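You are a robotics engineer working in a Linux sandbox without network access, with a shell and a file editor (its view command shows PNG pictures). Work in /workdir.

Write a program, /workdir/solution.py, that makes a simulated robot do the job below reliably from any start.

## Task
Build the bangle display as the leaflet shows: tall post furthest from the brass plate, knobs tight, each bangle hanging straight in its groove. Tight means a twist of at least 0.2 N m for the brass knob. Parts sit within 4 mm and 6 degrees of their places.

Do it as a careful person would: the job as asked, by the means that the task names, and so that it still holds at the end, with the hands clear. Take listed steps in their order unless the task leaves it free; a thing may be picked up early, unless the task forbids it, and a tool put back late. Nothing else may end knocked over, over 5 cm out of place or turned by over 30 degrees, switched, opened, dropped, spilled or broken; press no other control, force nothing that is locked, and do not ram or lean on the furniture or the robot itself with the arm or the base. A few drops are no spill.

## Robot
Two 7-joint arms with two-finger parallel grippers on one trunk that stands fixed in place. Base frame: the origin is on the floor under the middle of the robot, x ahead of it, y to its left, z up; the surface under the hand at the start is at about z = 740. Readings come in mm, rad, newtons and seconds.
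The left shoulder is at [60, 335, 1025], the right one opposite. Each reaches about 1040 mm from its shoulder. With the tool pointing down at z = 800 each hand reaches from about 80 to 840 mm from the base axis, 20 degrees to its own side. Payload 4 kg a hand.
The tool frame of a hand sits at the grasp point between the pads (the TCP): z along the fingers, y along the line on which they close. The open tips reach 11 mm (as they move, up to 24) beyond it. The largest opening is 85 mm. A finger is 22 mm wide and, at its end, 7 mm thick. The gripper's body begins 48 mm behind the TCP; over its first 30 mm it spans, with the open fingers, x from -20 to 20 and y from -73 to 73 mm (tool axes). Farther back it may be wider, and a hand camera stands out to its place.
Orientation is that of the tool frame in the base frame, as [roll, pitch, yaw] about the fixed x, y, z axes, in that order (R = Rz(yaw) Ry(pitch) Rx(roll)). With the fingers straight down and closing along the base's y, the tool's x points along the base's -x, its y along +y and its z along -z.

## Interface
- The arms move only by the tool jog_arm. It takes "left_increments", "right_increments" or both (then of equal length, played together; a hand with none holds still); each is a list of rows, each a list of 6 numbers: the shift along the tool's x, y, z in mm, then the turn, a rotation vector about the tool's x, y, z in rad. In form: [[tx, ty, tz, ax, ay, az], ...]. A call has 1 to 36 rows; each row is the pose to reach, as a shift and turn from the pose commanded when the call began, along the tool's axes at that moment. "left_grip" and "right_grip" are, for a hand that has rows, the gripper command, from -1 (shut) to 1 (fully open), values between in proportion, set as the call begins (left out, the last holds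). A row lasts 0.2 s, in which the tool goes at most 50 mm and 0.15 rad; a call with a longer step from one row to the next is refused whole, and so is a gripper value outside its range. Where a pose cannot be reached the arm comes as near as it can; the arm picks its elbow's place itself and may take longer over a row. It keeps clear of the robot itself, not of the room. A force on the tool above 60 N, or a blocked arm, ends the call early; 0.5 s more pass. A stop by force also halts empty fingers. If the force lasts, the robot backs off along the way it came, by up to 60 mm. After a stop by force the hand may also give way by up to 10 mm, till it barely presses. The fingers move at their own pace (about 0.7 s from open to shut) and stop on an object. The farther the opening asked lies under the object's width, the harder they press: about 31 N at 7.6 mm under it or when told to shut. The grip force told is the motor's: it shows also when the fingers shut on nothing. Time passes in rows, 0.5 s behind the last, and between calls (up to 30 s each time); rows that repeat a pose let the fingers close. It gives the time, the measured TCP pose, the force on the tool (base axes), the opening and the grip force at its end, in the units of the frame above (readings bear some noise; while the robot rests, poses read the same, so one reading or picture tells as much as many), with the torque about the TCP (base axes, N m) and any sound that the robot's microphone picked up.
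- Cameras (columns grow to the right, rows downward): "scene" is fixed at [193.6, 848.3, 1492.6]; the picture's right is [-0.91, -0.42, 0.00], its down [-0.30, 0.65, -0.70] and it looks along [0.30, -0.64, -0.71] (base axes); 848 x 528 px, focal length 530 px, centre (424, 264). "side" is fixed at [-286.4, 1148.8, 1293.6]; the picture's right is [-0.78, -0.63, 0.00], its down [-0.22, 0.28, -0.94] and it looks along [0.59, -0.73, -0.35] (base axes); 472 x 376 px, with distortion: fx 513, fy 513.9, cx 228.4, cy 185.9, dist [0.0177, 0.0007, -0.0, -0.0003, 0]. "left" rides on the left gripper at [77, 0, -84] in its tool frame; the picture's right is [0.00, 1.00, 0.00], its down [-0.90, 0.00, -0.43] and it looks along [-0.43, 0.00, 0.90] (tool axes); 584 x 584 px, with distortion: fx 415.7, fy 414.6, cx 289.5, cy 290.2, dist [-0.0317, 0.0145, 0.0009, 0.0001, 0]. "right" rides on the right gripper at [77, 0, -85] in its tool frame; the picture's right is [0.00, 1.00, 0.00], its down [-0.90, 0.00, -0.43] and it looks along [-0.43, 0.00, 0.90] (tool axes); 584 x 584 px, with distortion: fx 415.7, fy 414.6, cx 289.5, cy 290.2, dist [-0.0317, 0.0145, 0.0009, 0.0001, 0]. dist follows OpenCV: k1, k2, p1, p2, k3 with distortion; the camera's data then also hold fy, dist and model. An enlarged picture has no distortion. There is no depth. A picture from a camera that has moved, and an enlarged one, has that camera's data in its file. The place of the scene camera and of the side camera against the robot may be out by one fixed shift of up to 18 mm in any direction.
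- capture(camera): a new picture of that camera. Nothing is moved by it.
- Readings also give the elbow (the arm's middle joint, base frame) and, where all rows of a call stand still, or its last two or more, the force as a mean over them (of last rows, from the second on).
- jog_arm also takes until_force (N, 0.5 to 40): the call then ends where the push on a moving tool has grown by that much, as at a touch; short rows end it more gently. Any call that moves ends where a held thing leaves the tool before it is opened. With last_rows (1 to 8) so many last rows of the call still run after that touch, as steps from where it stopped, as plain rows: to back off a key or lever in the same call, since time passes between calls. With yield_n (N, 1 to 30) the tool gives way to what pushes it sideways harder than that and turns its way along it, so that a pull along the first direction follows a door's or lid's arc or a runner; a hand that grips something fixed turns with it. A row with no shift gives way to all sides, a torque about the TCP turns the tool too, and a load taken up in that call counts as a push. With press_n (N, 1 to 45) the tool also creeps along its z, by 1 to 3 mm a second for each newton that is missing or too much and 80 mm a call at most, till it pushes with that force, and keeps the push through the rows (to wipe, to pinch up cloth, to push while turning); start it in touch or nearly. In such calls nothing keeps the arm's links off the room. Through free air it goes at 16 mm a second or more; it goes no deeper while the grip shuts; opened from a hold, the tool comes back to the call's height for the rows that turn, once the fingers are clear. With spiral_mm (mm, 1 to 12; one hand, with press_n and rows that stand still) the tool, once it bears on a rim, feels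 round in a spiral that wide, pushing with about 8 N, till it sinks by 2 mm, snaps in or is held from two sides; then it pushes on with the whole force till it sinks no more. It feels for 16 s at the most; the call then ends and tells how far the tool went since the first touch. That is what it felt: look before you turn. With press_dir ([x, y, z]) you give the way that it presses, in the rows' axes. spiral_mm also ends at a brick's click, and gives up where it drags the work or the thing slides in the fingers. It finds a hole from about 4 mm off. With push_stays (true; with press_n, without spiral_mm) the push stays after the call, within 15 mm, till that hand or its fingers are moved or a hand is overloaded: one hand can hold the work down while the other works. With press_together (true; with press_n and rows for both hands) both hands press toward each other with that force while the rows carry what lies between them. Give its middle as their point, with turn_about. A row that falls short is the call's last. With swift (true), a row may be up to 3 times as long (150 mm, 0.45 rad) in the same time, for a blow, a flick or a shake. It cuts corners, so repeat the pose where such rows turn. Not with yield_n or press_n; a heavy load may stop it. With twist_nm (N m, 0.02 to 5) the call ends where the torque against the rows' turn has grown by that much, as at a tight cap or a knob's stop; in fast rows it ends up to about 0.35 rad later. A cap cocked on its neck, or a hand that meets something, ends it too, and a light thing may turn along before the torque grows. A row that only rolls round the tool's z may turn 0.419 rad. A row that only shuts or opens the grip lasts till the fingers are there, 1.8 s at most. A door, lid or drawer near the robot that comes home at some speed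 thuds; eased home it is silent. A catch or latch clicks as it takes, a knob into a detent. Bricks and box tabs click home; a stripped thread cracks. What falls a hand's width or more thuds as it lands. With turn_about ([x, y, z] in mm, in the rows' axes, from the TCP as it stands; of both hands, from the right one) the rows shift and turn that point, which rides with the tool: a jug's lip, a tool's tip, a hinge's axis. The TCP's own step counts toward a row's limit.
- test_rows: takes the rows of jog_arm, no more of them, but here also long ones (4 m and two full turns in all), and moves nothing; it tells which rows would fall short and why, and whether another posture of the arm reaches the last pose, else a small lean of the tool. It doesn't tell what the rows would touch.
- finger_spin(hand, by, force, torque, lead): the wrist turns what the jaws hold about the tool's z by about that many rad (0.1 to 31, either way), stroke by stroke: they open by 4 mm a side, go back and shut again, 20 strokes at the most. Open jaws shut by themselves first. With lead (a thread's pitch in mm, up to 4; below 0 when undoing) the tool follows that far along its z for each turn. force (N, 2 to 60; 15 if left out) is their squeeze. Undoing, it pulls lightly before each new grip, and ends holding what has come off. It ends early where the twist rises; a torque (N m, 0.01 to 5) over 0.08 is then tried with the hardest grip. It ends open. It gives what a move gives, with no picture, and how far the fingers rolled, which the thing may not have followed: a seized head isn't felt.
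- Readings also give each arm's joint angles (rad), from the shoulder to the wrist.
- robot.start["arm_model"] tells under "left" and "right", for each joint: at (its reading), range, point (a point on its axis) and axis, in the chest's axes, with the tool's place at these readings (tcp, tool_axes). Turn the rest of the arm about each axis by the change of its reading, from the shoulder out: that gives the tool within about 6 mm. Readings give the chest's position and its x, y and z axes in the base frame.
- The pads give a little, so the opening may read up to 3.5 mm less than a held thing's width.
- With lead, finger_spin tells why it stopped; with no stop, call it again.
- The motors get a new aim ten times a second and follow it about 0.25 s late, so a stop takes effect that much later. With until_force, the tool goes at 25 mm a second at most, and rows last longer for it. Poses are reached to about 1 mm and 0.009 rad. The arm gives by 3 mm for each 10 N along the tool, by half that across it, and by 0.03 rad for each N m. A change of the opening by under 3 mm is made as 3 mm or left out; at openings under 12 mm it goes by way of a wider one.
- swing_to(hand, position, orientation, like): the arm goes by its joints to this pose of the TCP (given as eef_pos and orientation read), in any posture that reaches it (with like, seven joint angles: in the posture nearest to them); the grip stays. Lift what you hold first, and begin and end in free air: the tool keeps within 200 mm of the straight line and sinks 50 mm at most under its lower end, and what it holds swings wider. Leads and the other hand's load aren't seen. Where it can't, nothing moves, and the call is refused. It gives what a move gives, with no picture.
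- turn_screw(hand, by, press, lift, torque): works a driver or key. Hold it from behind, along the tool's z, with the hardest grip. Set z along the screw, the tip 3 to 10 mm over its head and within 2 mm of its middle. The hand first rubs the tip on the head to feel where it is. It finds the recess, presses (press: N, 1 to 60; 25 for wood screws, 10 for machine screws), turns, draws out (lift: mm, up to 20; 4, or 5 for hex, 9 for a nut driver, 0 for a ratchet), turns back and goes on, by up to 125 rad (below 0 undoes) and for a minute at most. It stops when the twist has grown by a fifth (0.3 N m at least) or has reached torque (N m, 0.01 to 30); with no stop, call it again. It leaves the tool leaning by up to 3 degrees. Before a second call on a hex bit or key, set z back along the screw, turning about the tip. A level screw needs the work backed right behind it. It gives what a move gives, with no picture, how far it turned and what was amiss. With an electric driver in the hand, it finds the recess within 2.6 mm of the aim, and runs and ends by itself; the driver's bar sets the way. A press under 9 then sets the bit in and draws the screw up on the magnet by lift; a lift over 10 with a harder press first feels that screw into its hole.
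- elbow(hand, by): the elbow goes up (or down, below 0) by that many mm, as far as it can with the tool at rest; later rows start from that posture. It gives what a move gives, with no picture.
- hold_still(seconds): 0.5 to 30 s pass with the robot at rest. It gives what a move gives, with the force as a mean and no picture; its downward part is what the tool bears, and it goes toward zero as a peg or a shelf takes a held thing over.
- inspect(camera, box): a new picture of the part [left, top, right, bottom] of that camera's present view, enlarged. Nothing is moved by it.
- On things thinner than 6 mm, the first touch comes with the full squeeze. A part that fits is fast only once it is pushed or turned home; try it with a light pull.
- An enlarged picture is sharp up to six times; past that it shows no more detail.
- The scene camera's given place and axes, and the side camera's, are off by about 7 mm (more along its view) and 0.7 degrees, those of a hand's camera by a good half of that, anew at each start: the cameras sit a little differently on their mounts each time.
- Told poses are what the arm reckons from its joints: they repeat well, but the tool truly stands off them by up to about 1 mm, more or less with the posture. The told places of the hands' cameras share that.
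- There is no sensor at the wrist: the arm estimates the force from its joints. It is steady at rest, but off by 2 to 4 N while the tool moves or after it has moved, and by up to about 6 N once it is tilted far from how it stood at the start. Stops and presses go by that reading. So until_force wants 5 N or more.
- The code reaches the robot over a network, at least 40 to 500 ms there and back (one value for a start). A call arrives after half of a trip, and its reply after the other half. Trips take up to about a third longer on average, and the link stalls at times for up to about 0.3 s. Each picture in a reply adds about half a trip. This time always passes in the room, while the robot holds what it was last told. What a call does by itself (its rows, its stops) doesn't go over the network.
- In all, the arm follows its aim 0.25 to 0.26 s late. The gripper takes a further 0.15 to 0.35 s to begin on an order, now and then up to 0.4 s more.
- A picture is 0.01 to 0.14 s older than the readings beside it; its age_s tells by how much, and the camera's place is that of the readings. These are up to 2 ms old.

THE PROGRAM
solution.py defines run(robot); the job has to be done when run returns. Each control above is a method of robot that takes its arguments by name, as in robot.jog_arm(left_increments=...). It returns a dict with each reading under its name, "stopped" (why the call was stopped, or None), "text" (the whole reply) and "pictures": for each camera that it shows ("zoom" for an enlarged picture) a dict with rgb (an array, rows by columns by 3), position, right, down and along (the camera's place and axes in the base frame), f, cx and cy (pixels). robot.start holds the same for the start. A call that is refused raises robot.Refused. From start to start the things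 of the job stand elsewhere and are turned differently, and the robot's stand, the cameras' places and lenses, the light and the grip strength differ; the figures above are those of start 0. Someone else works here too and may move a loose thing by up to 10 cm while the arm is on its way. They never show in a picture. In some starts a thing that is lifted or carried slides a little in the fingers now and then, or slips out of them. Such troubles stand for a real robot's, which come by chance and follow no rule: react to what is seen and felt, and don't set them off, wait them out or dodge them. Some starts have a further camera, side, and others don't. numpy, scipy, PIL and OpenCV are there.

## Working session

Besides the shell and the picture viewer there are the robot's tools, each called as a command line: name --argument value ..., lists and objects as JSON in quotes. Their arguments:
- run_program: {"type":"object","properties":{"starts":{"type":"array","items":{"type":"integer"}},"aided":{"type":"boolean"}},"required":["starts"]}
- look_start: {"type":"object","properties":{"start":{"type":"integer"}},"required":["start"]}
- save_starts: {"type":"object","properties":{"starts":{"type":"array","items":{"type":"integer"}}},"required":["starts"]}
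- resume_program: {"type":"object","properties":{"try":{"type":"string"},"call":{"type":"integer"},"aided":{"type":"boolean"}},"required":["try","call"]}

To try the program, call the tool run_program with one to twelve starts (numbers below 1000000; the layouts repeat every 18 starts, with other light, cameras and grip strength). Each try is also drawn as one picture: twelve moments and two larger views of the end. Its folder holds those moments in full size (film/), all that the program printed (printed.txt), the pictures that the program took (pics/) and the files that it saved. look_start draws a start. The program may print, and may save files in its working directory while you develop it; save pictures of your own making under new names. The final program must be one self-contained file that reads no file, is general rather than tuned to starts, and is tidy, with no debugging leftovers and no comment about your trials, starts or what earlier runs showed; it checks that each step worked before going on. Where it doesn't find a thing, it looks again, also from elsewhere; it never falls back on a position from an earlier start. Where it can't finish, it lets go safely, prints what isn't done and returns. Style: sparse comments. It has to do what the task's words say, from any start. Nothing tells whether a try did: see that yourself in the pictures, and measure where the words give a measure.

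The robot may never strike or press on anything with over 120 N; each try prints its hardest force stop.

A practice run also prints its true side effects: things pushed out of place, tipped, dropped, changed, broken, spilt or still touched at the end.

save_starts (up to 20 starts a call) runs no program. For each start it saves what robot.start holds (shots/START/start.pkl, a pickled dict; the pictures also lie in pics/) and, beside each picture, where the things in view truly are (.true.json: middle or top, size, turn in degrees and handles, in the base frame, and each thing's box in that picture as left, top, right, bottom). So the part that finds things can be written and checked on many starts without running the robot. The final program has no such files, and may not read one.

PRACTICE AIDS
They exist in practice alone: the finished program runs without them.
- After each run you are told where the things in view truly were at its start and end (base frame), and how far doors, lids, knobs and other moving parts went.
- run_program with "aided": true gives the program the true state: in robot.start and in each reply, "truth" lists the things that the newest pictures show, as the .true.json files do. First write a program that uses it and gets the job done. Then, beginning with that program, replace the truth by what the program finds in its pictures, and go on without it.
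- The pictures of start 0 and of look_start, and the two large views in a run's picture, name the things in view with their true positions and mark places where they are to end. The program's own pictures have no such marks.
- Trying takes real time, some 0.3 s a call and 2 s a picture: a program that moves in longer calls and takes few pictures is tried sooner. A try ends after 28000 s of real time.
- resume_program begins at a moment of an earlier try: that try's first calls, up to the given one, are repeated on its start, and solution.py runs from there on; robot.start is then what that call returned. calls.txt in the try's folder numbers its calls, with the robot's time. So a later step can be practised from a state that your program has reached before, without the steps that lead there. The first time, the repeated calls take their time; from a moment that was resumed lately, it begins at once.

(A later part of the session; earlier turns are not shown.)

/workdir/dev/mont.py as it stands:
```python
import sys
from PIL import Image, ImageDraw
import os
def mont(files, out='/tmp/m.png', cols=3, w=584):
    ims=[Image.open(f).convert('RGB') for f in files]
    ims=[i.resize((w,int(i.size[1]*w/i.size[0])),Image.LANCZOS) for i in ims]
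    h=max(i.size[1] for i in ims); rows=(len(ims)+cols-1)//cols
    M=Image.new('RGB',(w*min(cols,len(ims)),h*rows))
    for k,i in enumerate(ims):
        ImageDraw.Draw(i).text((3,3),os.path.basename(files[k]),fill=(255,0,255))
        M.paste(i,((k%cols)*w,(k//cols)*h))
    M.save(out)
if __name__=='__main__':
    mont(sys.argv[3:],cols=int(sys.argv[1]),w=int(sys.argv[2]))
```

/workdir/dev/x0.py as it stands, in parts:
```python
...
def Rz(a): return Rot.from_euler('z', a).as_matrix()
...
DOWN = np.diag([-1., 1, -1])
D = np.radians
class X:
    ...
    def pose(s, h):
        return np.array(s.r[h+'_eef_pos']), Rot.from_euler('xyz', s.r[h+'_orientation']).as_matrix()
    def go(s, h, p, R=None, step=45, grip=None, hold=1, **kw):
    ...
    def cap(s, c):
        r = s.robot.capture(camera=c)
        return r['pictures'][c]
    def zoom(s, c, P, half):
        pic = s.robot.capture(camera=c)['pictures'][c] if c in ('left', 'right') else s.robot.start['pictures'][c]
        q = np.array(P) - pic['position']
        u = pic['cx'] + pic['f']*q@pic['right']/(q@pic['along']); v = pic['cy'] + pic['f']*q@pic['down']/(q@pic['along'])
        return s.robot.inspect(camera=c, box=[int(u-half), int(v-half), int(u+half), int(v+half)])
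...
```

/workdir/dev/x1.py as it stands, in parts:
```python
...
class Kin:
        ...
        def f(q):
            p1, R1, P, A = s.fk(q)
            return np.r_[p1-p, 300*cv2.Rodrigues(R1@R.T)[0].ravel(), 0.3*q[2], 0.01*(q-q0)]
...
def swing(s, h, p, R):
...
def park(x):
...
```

View /tmp/m.png

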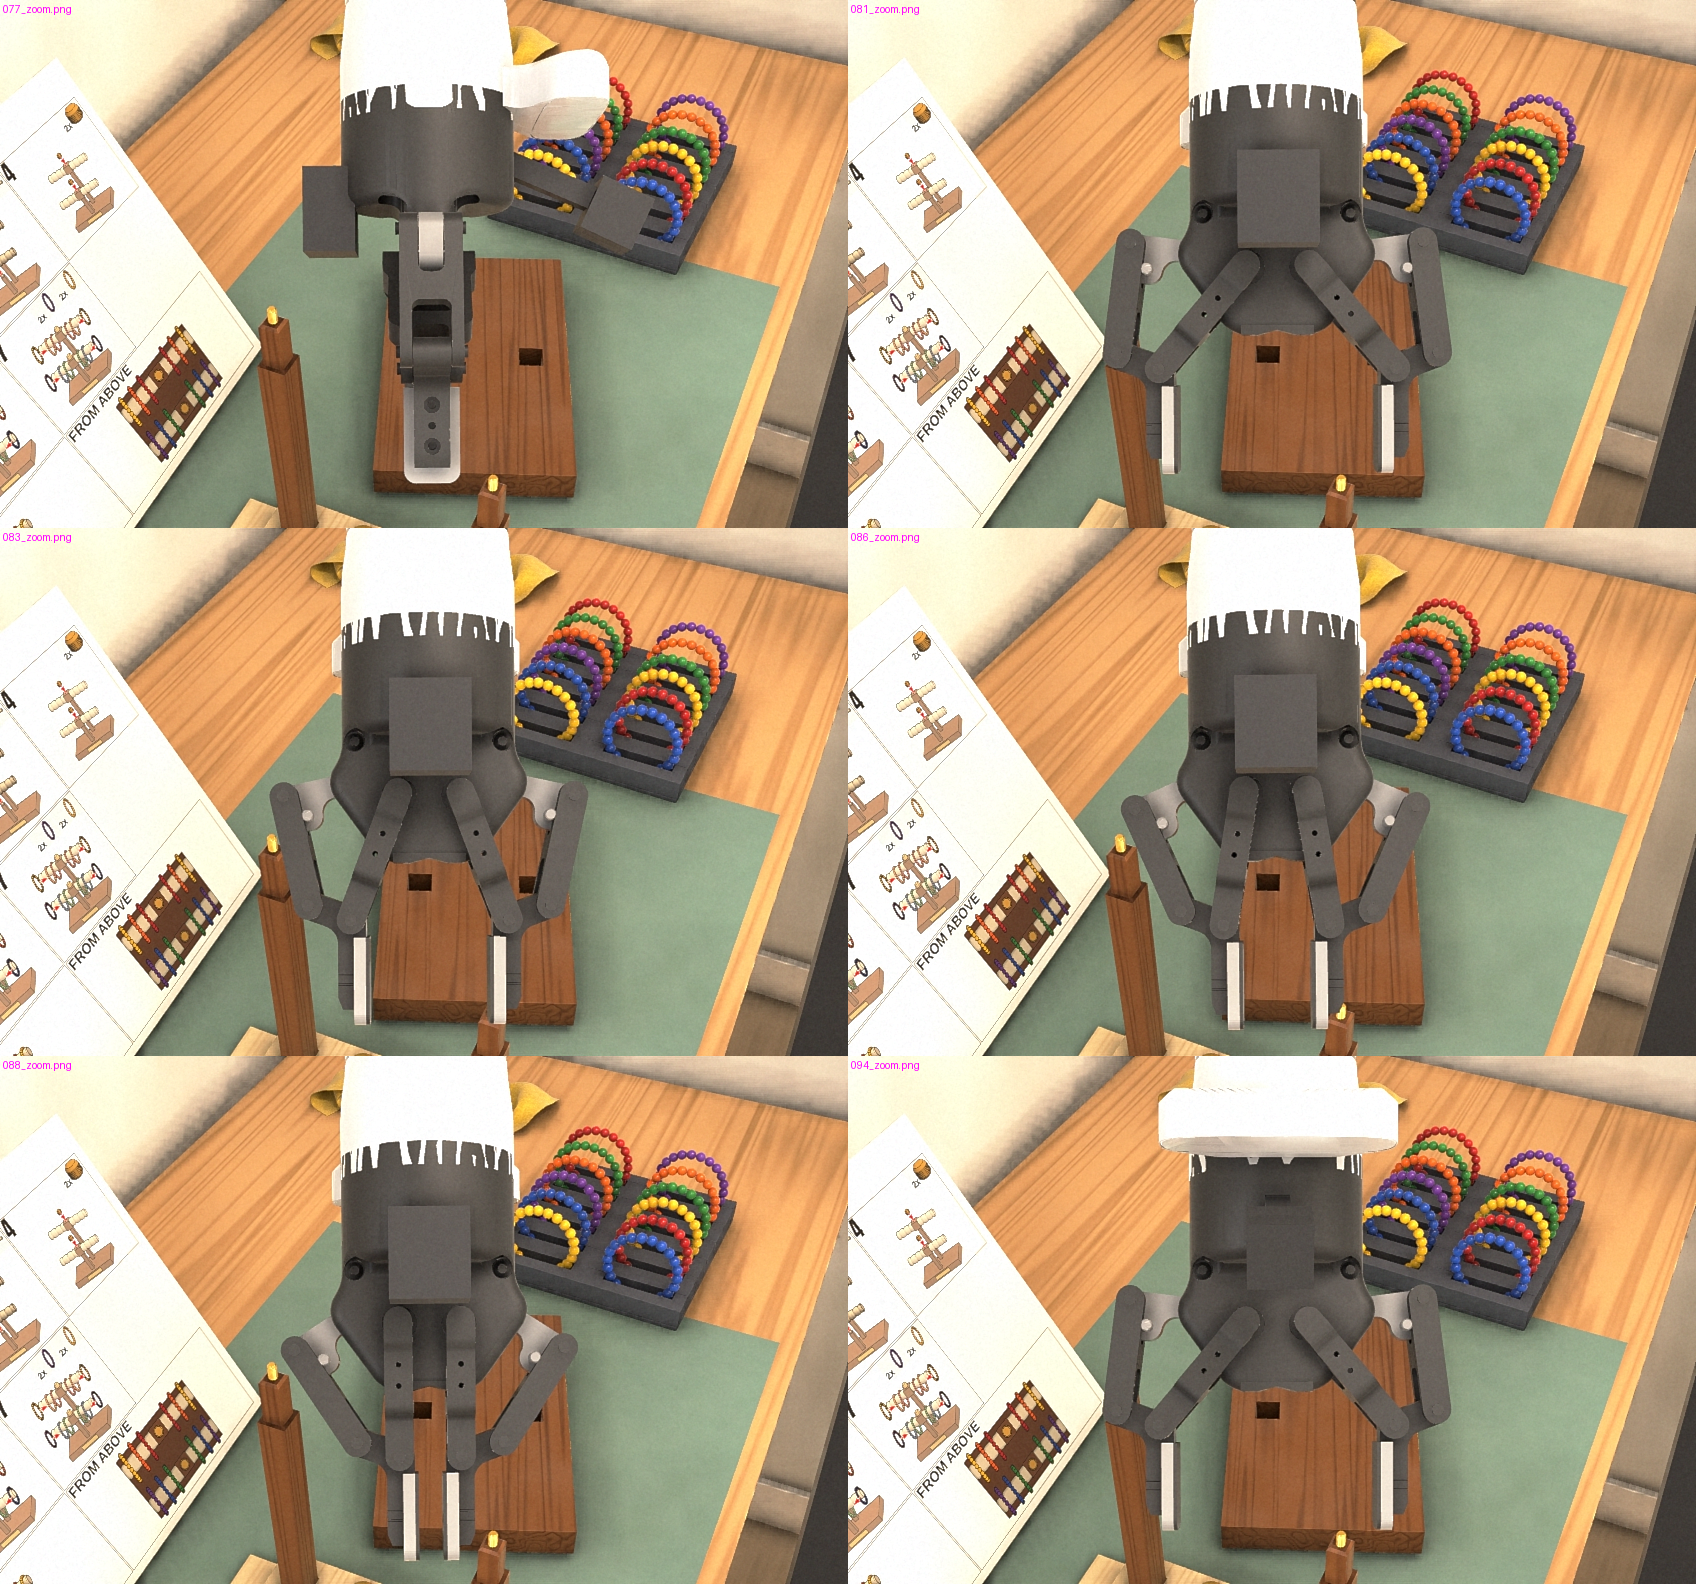

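```bash
cd /workdir/runs/004_start0/pics; python3 /workdir/dev/mont.py 3 584 048_zoom.png 052_left.png 054_zoom.png 056_zoom.png 058_zoom.png 061_zoom.png 067_zoom.png 069_zoom.png 071_zoom.png; cat 054_zoom.json 053_left.json
```

```text
{"position": [424.2, 94.0, 963.2], "right": [-1.0, 0.003, -0.0006], "down": [0.0004, 0.3433, 0.9392], "along": [0.0029, 0.9392, -0.3433], "f": 2006.1, "cx": 294.3, "cy": 667.0, "age_s": 0.029}{"position": [424.2, 94.0, 963.1], "right": [-1.0, 0.003, -0.0005], "down": [0.0005, 0.343, 0.9393], "along": [0.003, 0.9393, -0.343], "f": 415.7, "cx": 289.5, "cy": 290.2, "fy": 414.6, "dist": [-0.0317, 0.0145, 0.0009, 0.0001, 0], "model": "radial", "age_s": 0.048}
```

View /tmp/m.png

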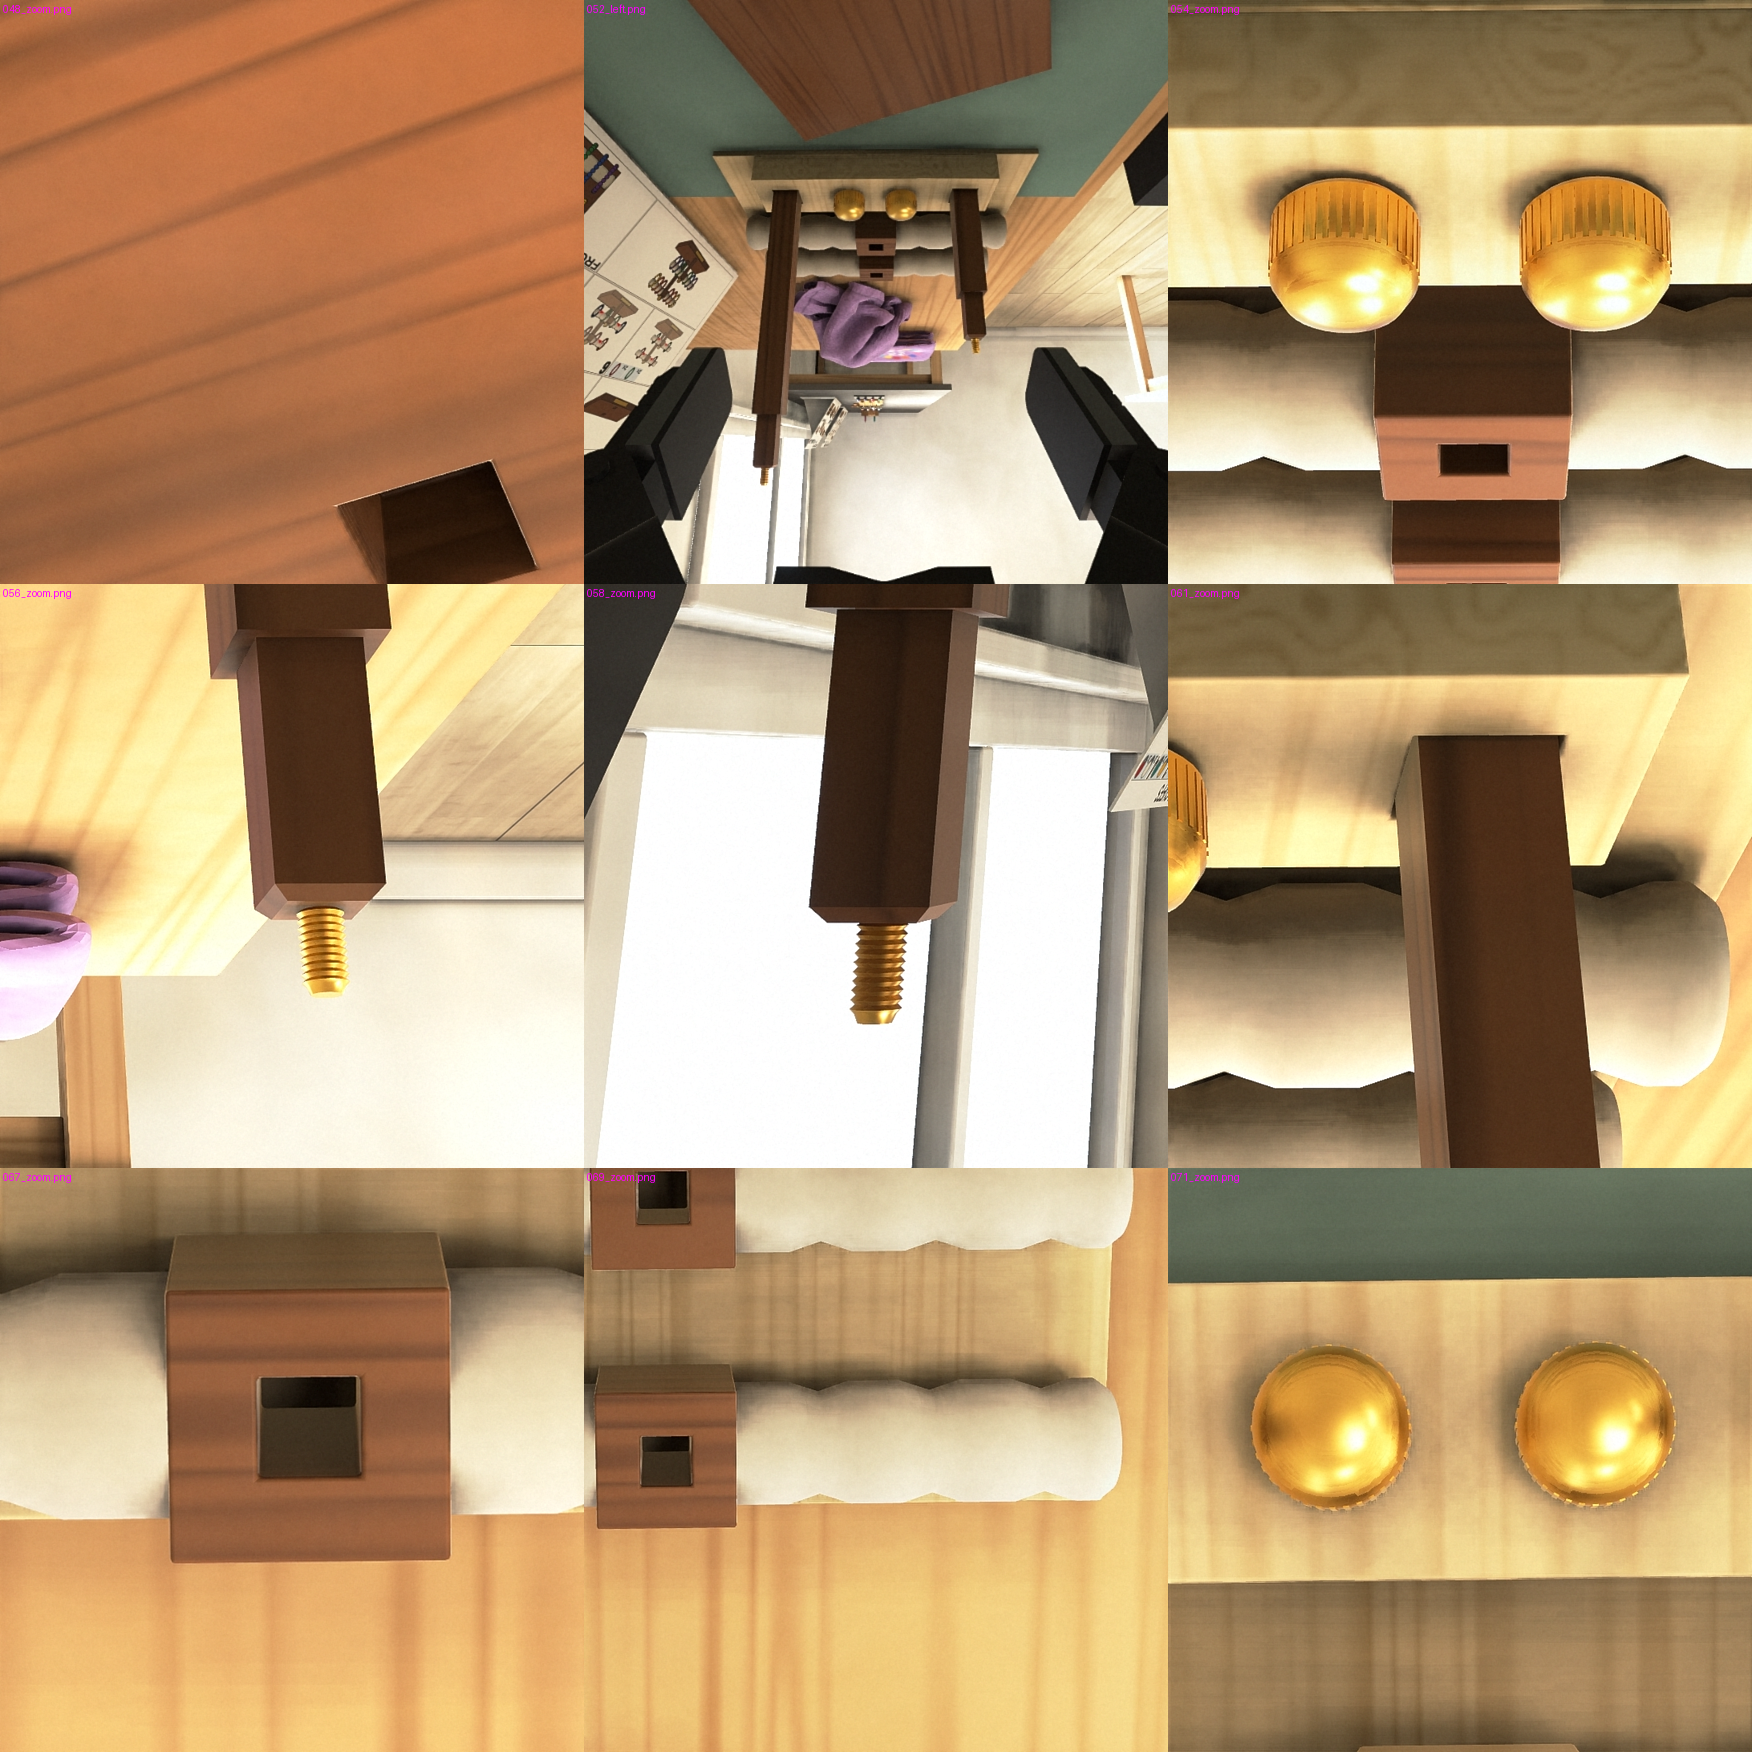

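```bash
cd /workdir/dev; cat > v0.py <<'EOF'
import numpy as np, cv2, json
from PIL import Image
from scipy.optimize import least_squares
from scipy.ndimage import map_coordinates, gaussian_filter1d
np.set_printoptions(precision=2, suppress=True, linewidth=170)
def rot(v): return cv2.Rodrigues(np.asarray(v, float))[0]
def load(f):
    d = json.load(open(f + '.json')); d = {k: (np.array(v) if isinstance(v, list) else v) for k, v in d.items()}
    d['rgb'] = np.array(Image.open(f + '.png').convert('RGB')); return d
class View:
    def __init__(s, pic, fix=np.zeros(6)):
        s.rgb = pic['rgb']; s.img = s.rgb.astype(np.float32)
        s.c0 = np.array(pic['position'], float)
        u, _, vt = np.linalg.svd(np.c_[pic['right'], pic['down'], pic['along']]); s.R0 = u @ vt
        s.f = np.array([pic['f'], pic.get('fy', pic['f'])]); s.mid = np.array([pic['cx'], pic['cy']])
        s.dist = np.array(pic.get('dist', np.zeros(5)), float); s.set(fix)
    def set(s, fix):
        s.c = s.c0 + s.R0 @ fix[:3]; s.R = s.R0 @ rot(fix[3:6]/300)
    def project(s, P):
        q = (np.asarray(P, float) - s.c) @ s.R
        x, y = q[..., 0]/q[..., 2], q[..., 1]/q[..., 2]
        k1, k2, p1, p2, k3 = s.dist; r = x*x + y*y; g = 1 + r*(k1 + r*(k2 + r*k3))
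        return np.stack([x*g + 2*p1*x*y + p2*(r+2*x*x), y*g + p1*(r+2*y*y) + 2*p2*x*y], -1)*s.f + s.mid
    def ray(s, uv):
        K = np.array([[s.f[0], 0, s.mid[0]], [0, s.f[1], s.mid[1]], [0, 0, 1]])
        n = cv2.undistortPoints(np.array(uv, float).reshape(-1, 1, 2), K, s.dist).reshape(-1, 2)
        return np.c_[n, np.ones(len(n))] @ s.R.T
    def hit(s, uv, p0, n=(0, 0, 1.)):
        d = s.ray(uv); n = np.array(n, float)
        return s.c + d*(((np.array(p0)-s.c) @ n)/(d @ n))[:, None]
def edge(v, P, T, reach):
    a = v.project(P); t = v.project(P + 0.5*T) - a; t /= np.linalg.norm(t, axis=1)[:, None]
    n = np.c_[-t[:, 1], t[:, 0]]
    k = np.arange(-reach-2, reach+2.01, .5)
    g = a[:, None, None] + k[None, :, None, None]*n[:, None, None] + np.arange(-2, 3)[None, None, :, None]*t[:, None, None]
    pr = cv2.remap(v.img, g[..., 0].reshape(len(a), -1).astype(np.float32), g[..., 1].reshape(len(a), -1).astype(np.float32), cv2.INTER_LINEAR).reshape(len(a), len(k), 5, 3).mean(2)
    d = np.linalg.norm(gaussian_filter1d(pr, 1.5, axis=1, order=1), axis=2)
    i = d[:, 4:-4].argmax(1) + 4; j = np.arange(len(a))
    l, m, r = d[j, i-1], d[j, i], d[j, i+1]
    off = k[i] + .5*np.clip(.5*(l-r)/(l-2*m+r-1e-9), -1, 1)
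    h, w = v.rgb.shape[:2]
    ok = (m > 2) & (a[:, 0] > 5) & (a[:, 1] > 5) & (a[:, 0] < w-5) & (a[:, 1] < h-5)
    return a + off[:, None]*n, n, ok
def rect(cx, cy, a, b, n):
    P = []; T = []
    for (x0, y0), (x1, y1) in (((-a,-b),(a,-b)), ((a,-b),(a,b)), ((a,b),(-a,b)), ((-a,b),(-a,-b))):
        t = np.linspace(.12, .88, n)[:, None]
        P.append(np.array([cx+x0, cy+y0, 0]) + t*np.array([x1-x0, y1-y0, 0])); T.append(np.tile(np.array([x1-x0, y1-y0, 0])/np.hypot(x1-x0, y1-y0), (n, 1)))
    return np.vstack(P), np.vstack(T)
EOF
cat > cal0.py <<'EOF'
from v0 import *
import sys
d='../runs/004_start0/pics/'
V=[View(load(d+f'{i:03d}_left')) for i in (7,12,17,22,27,32,37,42,47)]
def model(x):
    ps=[rect(0,0,130,x[10],25), rect(0,x[11],x[13],x[13],8), rect(0,-x[12],x[13],x[13],8)]
    R=rot([0,0,x[9]/100])
    return np.vstack([p[0] for p in ps])@R.T+x[6:9], np.vstack([p[1] for p in ps])@R.T
x=np.r_[np.zeros(6),450,183,770,np.radians(-68)*100,80,40,40,10.5,0,0]
for reach in (14,10,6,4,3,2):
    P,T=model(x); M=[]
    for v in V: v.set(x[:6]); M.append(edge(v,P+0,T,reach))
    def res(x,split=False):
        P,T=model(x); o=[]
        for v,(a,n,ok) in zip(V,M):
            v.set(x[:6]); o.append(((v.project(P)+x[14:16]*0-a)*n).sum(1)[ok])
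        return o if split else np.concatenate(o)
    x=least_squares(res,x,loss='cauchy',f_scale=reach/4).x
    print(reach,x,[round(float(np.median(abs(r))),2) for r in res(x,True)])
np.save('fix0.npy',x[:6])
# per view plinth pose
for v in V:
    v.set(x[:6]); y=x.copy()
    for reach in (4,2):
        P,T=model(y); a,n,ok=edge(v,P,T,reach)
        def r(z):
            y[6:10]=z; return ((v.project(model(y)[0])-a)*n).sum(1)[ok]
        y[6:10]=least_squares(r,y[6:10].copy(),loss='cauchy',f_scale=.5).x
    print(y[6:10]-x[6:10], np.median(abs(r(y[6:10].copy()))))
EOF
python3 cal0.py
```

```text
14 [  -1.83    4.78    1.82    0.19    0.4     0.54  449.41  181.38  770.25 -118.54   80.15   47.89   33.74   10.1     0.      0.  ] [0.17, 0.22, 0.59, 0.3, 0.37, 0.54, 0.2, 0.3, 0.52]
10 [  -1.4     5.11    2.04    0.34    0.06    0.2   449.27  181.41  770.1  -118.46   80.26   48.31   33.03   10.07    0.      0.  ] [0.25, 0.29, 0.55, 0.23, 0.16, 0.35, 0.24, 0.44, 0.6]
6 [  -1.62    4.96    1.93    0.23    0.22    0.28  449.36  181.4   770.14 -118.45   80.21   48.22   33.52   10.18    0.      0.  ] [0.21, 0.28, 0.45, 0.18, 0.16, 0.38, 0.24, 0.3, 0.37]
4 [  -1.76    4.89    1.87    0.17    0.33    0.28  449.41  181.4   770.17 -118.46   80.19   48.18   33.9    10.3     0.      0.  ] [0.18, 0.25, 0.36, 0.12, 0.13, 0.34, 0.21, 0.23, 0.22]
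3 [  -1.82    4.89    1.84    0.17    0.38    0.37  449.43  181.4   770.19 -118.5    80.18   48.16   33.98   10.31    0.      0.  ] [0.15, 0.23, 0.32, 0.11, 0.12, 0.34, 0.21, 0.22, 0.21]
2 [  -1.82    4.93    1.83    0.2     0.4     0.37  449.44  181.41  770.22 -118.5    80.19   48.17   34.01   10.33    0.      0.  ] [0.15, 0.22, 0.33, 0.11, 0.11, 0.33, 0.19, 0.18, 0.2]
[-0.07 -0.16 -0.02 -0.06] 0.07278076455673216
[-0.07  0.36 -0.18 -0.07] 0.08481277100000029
[ 0.27 -0.56  0.14 -0.03] 0.08469649993567349
[ 0.12  0.09 -0.29 -0.06] 0.06947592280781785
[-0.07  0.17  0.04  0.1 ] 0.12011031426939678
[-0.34 -0.13 -0.13  0.11] 0.12827924401864732
[ 0.13  0.06  0.19 -0.01] 0.08188435461487209
[ 0.11 -0.13 -0.04 -0.02] 0.09360211653784012
[-0.17  0.11  0.16  0.02] 0.202354809187122
```

```bash
cd /workdir/dev; cat > meas.py <<'EOF'
from v0 import *
d='../runs/004_start0/pics/'; fix=np.load('fix0.npy')
def V(n): return View(load(d+n),fix)
v=V('067_zoom')
H=v.hit([(167,122),(450,120),(450,391),(171,395)],[0,0,782]); print('hub',H,np.linalg.norm(H-np.roll(H,1,0),axis=1),H.mean(0))
h=v.hit([(257,209),(361,208),(363,308),(258,311)],[0,0,782]); print('hole',np.linalg.norm(h-np.roll(h,1,0),axis=1),h.mean(0))
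v=V('069_zoom')
print('bar',v.hit([(237,221),(351,220),(464,218),(538,270),(237,326),(351,324),(464,324),(294,211),(294,333),(205,212),(268,212),(320,212),(382,212),(510,210)],[0,0,764])-H.mean(0))
v=V('071_zoom'); k=v.hit([(163,257),(427,255),(83,257),(243,257)],[0,0,781]); print('knobs',k); print('rack',v.hit([(300,112),(300,412)],[0,0,770]))
v=V('054_zoom'); y=k[0,1]
print('knob side',v.hit([(176,177),(176,236)],[0,y-14,0],(0,1,0)), v.hit([(101,250),(252,250),(176,332),(101,225),(101,275)],[0,y,0],(0,1,0)))
print('rack front',v.hit([(300,126),(300,11)],[0,y-25,0],(0,1,0)))
v=V('056_zoom'); y=402.6
print('short shoulder',v.hit([(237,45),(391,45)],[0,y-10,0],(0,1,0)),'tenon',v.hit([(257,53),(365,53),(276,299),(385,299)],[0,y-7,0],(0,1,0)),'top',v.hit([(285,318),(363,318)],[0,y-5,0],(0,1,0)),'stud',v.hit([(298,330),(346,330),(302,395),(349,395),(325,409)],[0,y,0],(0,1,0)))
v=V('058_zoom'); y=404
print('tall shoulder',v.hit([(222,22),(392,25)],[0,y-10,0],(0,1,0)),'tenon',v.hit([(252,25),(226,322),(346,323)],[0,y-7,0],(0,1,0)),'top',v.hit([(243,338),(330,339)],[0,y-5,0],(0,1,0)),'stud',v.hit([(266,425),(319,425),(292,440),(274,439),(310,439)],[0,y,0],(0,1,0)))
p=v.img[345:430,268:280].mean((1,2)); print(np.where((p[1:-1]<p[:-2])&(p[1:-1]<p[2:]))[0])
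v=V('061_zoom'); print('rack corner', v.hit([(520,89),(437,280),(250,152),(397,152),(224,235)],[0,0,770]))
v=V('052_left'); print('tray',v.hit([(129,152),(454,152)],[0,0,746]))
d='../runs/003_start0/pics/'
v=V('009_left'); print('tray',v.hit([(204,162),(386,160),(380,393),(208,393)],[0,0,746]),'rack',v.hit([(201,194),(249,194),(253,374),(207,374)],[0,0,770]),'table edge',v.hit([(50,86),(500,85)],[0,0,740]), 'leaflet', v.hit([(100,448),(432,440)],[0,0,742]))
d='../shots/0/pics/'
v=View(load(d+'000_scene')); print('table',v.hit([(386,80),(630,130),(503,527),(2,447)],[0,0,740]))
EOF
python3 meas.py
```

```text
hub [[444.04 533.02 782.  ]
 [404.47 532.86 782.  ]
 [404.23 572.45 782.  ]
 [443.88 572.89 782.  ]] [39.87 39.57 39.59 39.65] [424.15 552.8  782.  ]
hole [14.9  14.62 14.61 14.85] [424.12 552.96 782.  ]
bar [[ -45.51  -16.16  -18.  ]
 [ -78.94  -16.35  -18.  ]
 [-112.1   -16.84  -18.  ]
 [-134.64   -1.01  -18.  ]
 [ -46.02   15.85  -18.  ]
 [ -79.87   15.36  -18.  ]
 [-113.46   15.49  -18.  ]
 [ -62.16  -19.11  -18.  ]
 [ -63.     18.08  -18.  ]
 [ -36.1   -18.9   -18.  ]
 [ -54.55  -18.84  -18.  ]
 [ -69.79  -18.79  -18.  ]
 [ -87.96  -18.73  -18.  ]
 [-125.49  -19.21  -18.  ]]
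knobs [[447.75 402.89 781.  ]
 [403.69 402.63 781.  ]
 [461.09 402.87 781.  ]
 [434.41 402.91 781.  ]]
rack [[424.8  378.24 770.  ]
 [424.91 428.3  770.  ]]
knob side [[446.55 388.89 771.71]
 [446.32 388.89 783.3 ]] [[460.41 402.89 777.28]
 [433.9  402.89 777.34]
 [446.93 402.89 793.64]
 [460.58 402.89 772.19]
 [460.25 402.89 782.31]]
rack front [[425.47 377.89 769.28]
 [425.43 377.89 746.29]]
short shoulder [[360.53 392.6  859.6 ]
 [340.47 392.6  859.63]] tenon [[357.32 395.6  859.63]
 [343.13 395.6  859.65]
 [357.43 395.6  892.78]
 [343.63 395.6  892.8 ]] top [[356.02 397.6  894.76]
 [346.1  397.6  894.78]] stud [[353.31 402.6  895.14]
 [347.11 402.6  895.15]
 [353.49 402.6  903.63]
 [347.48 402.6  903.63]
 [350.7  402.6  905.44]]
tall shoulder [[510.67 394.   949.13]
 [490.28 394.   949.5 ]] tenon [[507.86 397.   949.3 ]
 [507.7  397.   982.39]
 [493.75 397.   982.51]] top [[506.09 399.   984.21]
 [495.93 399.   984.33]] stud [[503.8  404.   993.88]
 [497.59 404.   993.88]
 [500.61 404.   995.47]
 [502.73 404.   995.37]
 [498.51 404.   995.37]]
[ 4 13 23 32 41 50 60 69 79 82]
rack corner [[326.25 375.99 770.  ]
 [325.1  425.95 770.  ]
 [360.63 390.91 770.  ]
 [339.59 390.98 770.  ]
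 [360.67 412.81 770.  ]]
tray [[556.96 373.23 746.  ]
 [292.62 374.09 746.  ]]
tray [[292.12 377.03 746.  ]
 [290.02 575.39 746.  ]
 [560.42 578.62 746.  ]
 [559.7  372.17 746.  ]] rack [[327.64 377.45 770.  ]
 [327.79 427.64 770.  ]
 [526.27 428.64 770.  ]
 [526.19 376.78 770.  ]] table edge [[210.75 212.13 740.  ]
 [209.75 697.95 740.  ]] leaflet [[634.69 233.74 742.  ]
 [625.09 647.04 742.  ]]
table [[ 939.96 -489.64  740.  ]
 [ 219.08 -510.25  740.  ]
 [ 201.86  578.63  740.  ]
 [ 914.77  784.91  740.  ]]
```

```bash
cd /workdir/dev
cat > x2.py <<'EOF'
def G(o): return o/42.5-1
def rel(s, h, d, n=1, hold=0, w=(0,0,0), grip=None, **kw):
    p0, R0 = s.pose(h); t0 = s.r['clock']
    rows = [[float(v) for v in np.r_[R0.T@np.array(d, float), R0.T@np.array(w, float)]*min(1, (i+1)/n)] for i in range(n+hold)]
    a = {h+'_increments': rows}
    if grip is not None: a[h+'_grip'] = grip
    s.r = s.robot.jog_arm(**a, **kw)
    s.show(h, f'rel {d} {kw} dt {s.r["clock"]-t0:.1f}')
def show(s, h, t):
    known = ('stopped','text','pictures','clock')
    ex = {k: v for k, v in s.r.items() if k not in known and not k.startswith(('left_','right_','chest','left joints'))}
    print(t, '->', s.r[h+'_eef_pos'], s.r[h+'_orientation'], 'F', s.r[h+'_contact_force'], 'T', s.r[h+'_ft_torque'], 'o', s.r[h+'_opening'], s.r[h+'_gripper_force'], s.r['stopped'], ex)
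X.rel = rel; X.show = show
EOF
cat x0.py x1.py x2.py > ../solution.py; cat >> ../solution.py <<'EOF'
def run(robot):
    x = X(robot); L = 'left'
    park(x)
    pl = np.array([449.44, 181.41]); a = D(-67.9); ey = np.array([-np.sin(a), np.cos(a)])
    Rt = Rz(D(91))@DOWN; Rp = Rz(a+np.pi)@DOWN
    x.swing(L, [400, 250, 1100], Rt)
    for xy, zs, off in (((350.5,402.6), 860, -34), ((500.5,404.3), 950, 48)):
        x.go(L, [*xy, 1100], Rt, grip=G(40))
        x.go(L, [*xy, zs+90], Rt); x.cap(L)
        x.go(L, [*xy, zs+26], Rt, step=15); x.cap(L)
        x.rel(L, [0,0,0], hold=5, grip=-1); x.cap(L)
        x.rel(L, [0,0,60], n=6, hold=1); x.cap(L)
        h = pl + off*ey
        x.go(L, [xy[0], 300, zs+90], Rt)
        x.go(L, [*h, zs+26+35], Rp); x.cap(L)
        x.zoom(L, [*h, 778], 45); x.zoom('scene', [*h, 785], 25)
        x.rel(L, [0,0,-11], n=2, hold=1)
        x.zoom(L, [*h, 772], 45)
        x.rel(L, [0,0,-35], n=14, until_force=6)
        x.zoom(L, [*h, 772], 45)
        if x.pose(L)[0][2] > zs+26+12:
            x.rel(L, [0,0,0], hold=3, press_n=12, spiral_mm=4)
            x.zoom(L, [*h, 772], 45)
        x.rel(L, [0,0,0], hold=8, press_n=15)
        x.rel(L, [0,0,0], hold=4, grip=G(30))
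        x.rel(L, [0,0,70], n=4, hold=1); x.cap(L)
        x.go(L, [*h, 1100], Rp)
    for xy, zs, off in (((425.4,477.9), 860, -34), ((424.15,552.9), 950, 48)):
        Rb = Rz(D(1))@DOWN if False else Rz(D(181))@DOWN
        x.swing(L, [400, 400, 1100], Rb)
        x.go(L, [*xy, 900], Rb, grip=G(58)); x.cap(L)
        x.go(L, [*xy, 776], Rb, step=20); x.cap(L)
        x.rel(L, [0,0,0], hold=5, grip=-1); x.cap(L)
        x.rel(L, [0,0,60], n=6, hold=1); x.cap(L)
        x.go(L, [*xy, 1100], Rb)
        h = pl + off*ey
        x.go(L, [*h, 1100], Rp); x.cap(L)
        x.go(L, [*h, zs+30+60], Rp); x.cap(L); x.zoom('scene', [*h, zs+50], 45)
        x.rel(L, [0,0,-70], n=25, until_force=6); x.cap(L)
        if x.pose(L)[0][2] > zs+30+5:
            x.rel(L, [0,0,0], hold=3, press_n=12, spiral_mm=4)
        x.rel(L, [0,0,0], hold=8, press_n=15)
        x.rel(L, [0,0,0], hold=4, grip=G(50))
        x.rel(L, [0,0,70], n=4, hold=1); x.cap(L)
        x.go(L, [*h, 1100], Rp)
    x.cap(L)
EOF
```

```text
(no output)
```

run_program --starts '[0]'

```text
start 0: the program ran to its end; ended at 180 s after 103 calls; force stops 0; side effects: none; picture: runs/005_start0/film.png
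truly, at the start (base frame, mm): display plinth middle [450.0, 183.0, 755.0], turned -68.0 degrees; short post middle [351.0, 404.0, 828.0], turned -89.0 degrees; velvet bar middle [425.0, 554.0, 764.0], turned 1.0 degrees; green chunky bangle middle [368.0, -141.0, 786.0], turned -92.0 degrees; green chunky bangle middle [471.0, -177.0, 786.0], turned -92.0 degrees; blue chunky bangle middle [475.0, -81.0, 786.0], turned -92.0 degrees; blue chunky bangle middle [372.0, -47.0, 786.0], turned -92.0 degrees; purple chunky bangle middle [366.0, -205.0, 786.0], turned -92.0 degrees; purple chunky bangle middle [473.0, -114.0, 786.0], turned -92.0 degrees; tall post middle [501.0, 405.0, 873.0], turned -89.0 degrees; velvet bar middle [426.0, 479.0, 764.0], turned 1.0 degrees; red chunky bangle middle [371.0, -79.0, 786.0], turned -92.0 degrees; red chunky bangle middle [470.0, -209.0, 786.0], turned -92.0 degrees; orange chunky bangle middle [472.0, -146.0, 786.0], turned -92.0 degrees; orange chunky bangle middle [367.0, -173.0, 786.0], turned -92.0 degrees; yellow chunky bangle middle [476.0, -49.0, 786.0], turned -92.0 degrees
truly, at the end (base frame, mm): display plinth middle [450.0, 183.0, 755.0], turned -68.0 degrees; short post middle [419.0, 171.0, 849.0], turned -67.0 degrees; velvet bar middle [494.0, 201.0, 967.0], turned -68.0 degrees; green chunky bangle middle [368.0, -141.0, 786.0], turned -92.0 degrees; green chunky bangle middle [471.0, -177.0, 786.0], turned -92.0 degrees; blue chunky bangle middle [475.0, -81.0, 786.0], turned -92.0 degrees; blue chunky bangle middle [372.0, -47.0, 786.0], turned -92.0 degrees; purple chunky bangle middle [366.0, -205.0, 786.0], turned -92.0 degrees; purple chunky bangle middle [473.0, -114.0, 786.0], turned -92.0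 degrees; tall post middle [494.0, 201.0, 872.0], turned -68.0 degrees; velvet bar middle [419.0, 171.0, 899.0], turned -68.0 degrees; red chunky bangle middle [371.0, -79.0, 786.0], turned -92.0 degrees; red chunky bangle middle [470.0, -209.0, 786.0], turned -92.0 degrees; orange chunky bangle middle [472.0, -146.0, 786.0], turned -92.0 degrees; orange chunky bangle middle [367.0, -173.0, 786.0], turned -92.0 degrees; yellow chunky bangle middle [476.0, -49.0, 786.0], turned -92.0 degrees
.6, 973.6] [-3.14, 0.002, -1.187] F [1.9, -0.6, -0.9] T [0.12, 0.33, -0.07] o 50.6 0.0 None {}
go left [ 417.9  168.6 1100. ] err [ 0.4 -1.   0.2] [-0.004 -0.005 -0.005] None [0.222, 0.209, -0.258, 1.456, 0.054, 1.491, 0.702] [2.4, -1.0, -0.6] 50.6
swing left [ 400  400 1100] err [-0.4  0.3  0.3] [-0.001 -0.002 -0.004] None [-0.14  0.08  0.07  1.6  -0.01  1.46  0.2 ] 0.0 [-0.124, 0.08, 0.093, 1.6, -0.007, 1.463, 0.195] dt 2.6
go left [424.2 552.9 900. ] err [ 0.5 -0.2 -0.9] [0.001 0.    0.   ] None [-0.419, 0.447, 0.185, 1.803, -0.101, 0.902, 0.632] [1.5, -0.7, -0.4] 58.2
go left [424.2 552.9 776. ] err [ 0.9 -0.5  0.4] [0.001 0.    0.   ] None [-0.459, 0.674, 0.133, 1.92, -0.155, 0.559, 0.677] [1.3, -1.1, -0.1] 58.2
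rel [0, 0, 0] {} dt 3.1 -> [425.4, 553.1, 777.3] [-3.14, -0.002, 0.017] F [1.3, -1.2, -0.8] T [0.18, -0.05, -0.19] o 40.0 30.4 None {}
rel [0, 0, 60] {} dt 2.6 -> [425.4, 553.1, 837.0] [-3.14, -0.002, 0.017] F [1.4, -2.2, -2.0] T [0.36, 0.1, -0.25] o 40.0 30.8 None {}
go left [ 424.2  552.9 1100. ] err [-0.2  0.5  0. ] [0.002 0.002 0.   ] None [-0.412, 0.269, 0.194, 1.37, -0.049, 1.504, 0.585] [2.3, -1.3, -0.9] 40.0
go left [ 493.9  199.5 1100. ] err [-0.2 -0.7  0.8] [-0.008  0.004 -0.   ] None [0.134, 0.353, -0.234, 1.262, 0.073, 1.539, 0.829] [0.2, -2.2, -1.0] 40.0
go left [ 493.9  199.5 1040. ] err [-0.   0.3  0.5] [ 0.004  0.002 -0.002] None [0.129, 0.367, -0.234, 1.436, 0.086, 1.346, 0.817] [1.3, -1.4, -1.3] 40.0
rel [0, 0, -70] {'until_force': 6} dt 6.5 -> [494.5, 200.2, 980.2] [-3.14, -0.002, -1.183] F [1.4, -0.5, -0.4] T [0.13, 0.15, -0.05] o 40.0 30.9 stopped in row 24 (left hand): the force on the tool changed by as much as was asked; the commanded pose now lies on the row's line, as far along as the tool got {'stopped in row 24 (left hand)': "the force on the tool changed by as much as was asked; the commanded pose now lies on the row's line, as far along as the tool got"}
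rel [0, 0, 0] {'press_n': 15} dt 3.0 -> [495.1, 199.2, 980.2] [-3.135, -0.005, -1.183] F [0.6, -0.8, 13.6] T [0.33, 0.46, -0.16] o 40.0 30.4 None {}
rel [0, 0, 0] {} dt 2.9 -> [495.2, 199.1, 980.4] [-3.135, -0.005, -1.183] F [1.9, -1.5, 0.6] T [0.26, 0.36, -0.1] o 50.6 0.0 None {}
rel [0, 0, 70] {} dt 1.8 -> [494.1, 199.9, 1041.7] [-3.136, 0.004, -1.185] F [0.6, -0.7, -0.5] T [0.12, 0.1, -0.14] o 50.6 0.0 None {}
go left [ 493.9  199.5 1100. ] err [-0.3 -0.1  0.2] [-0.001  0.003 -0.   ] None [0.131, 0.347, -0.237, 1.269, 0.077, 1.532, 0.827] [1.3, -1.0, 0.1] 50.6
```

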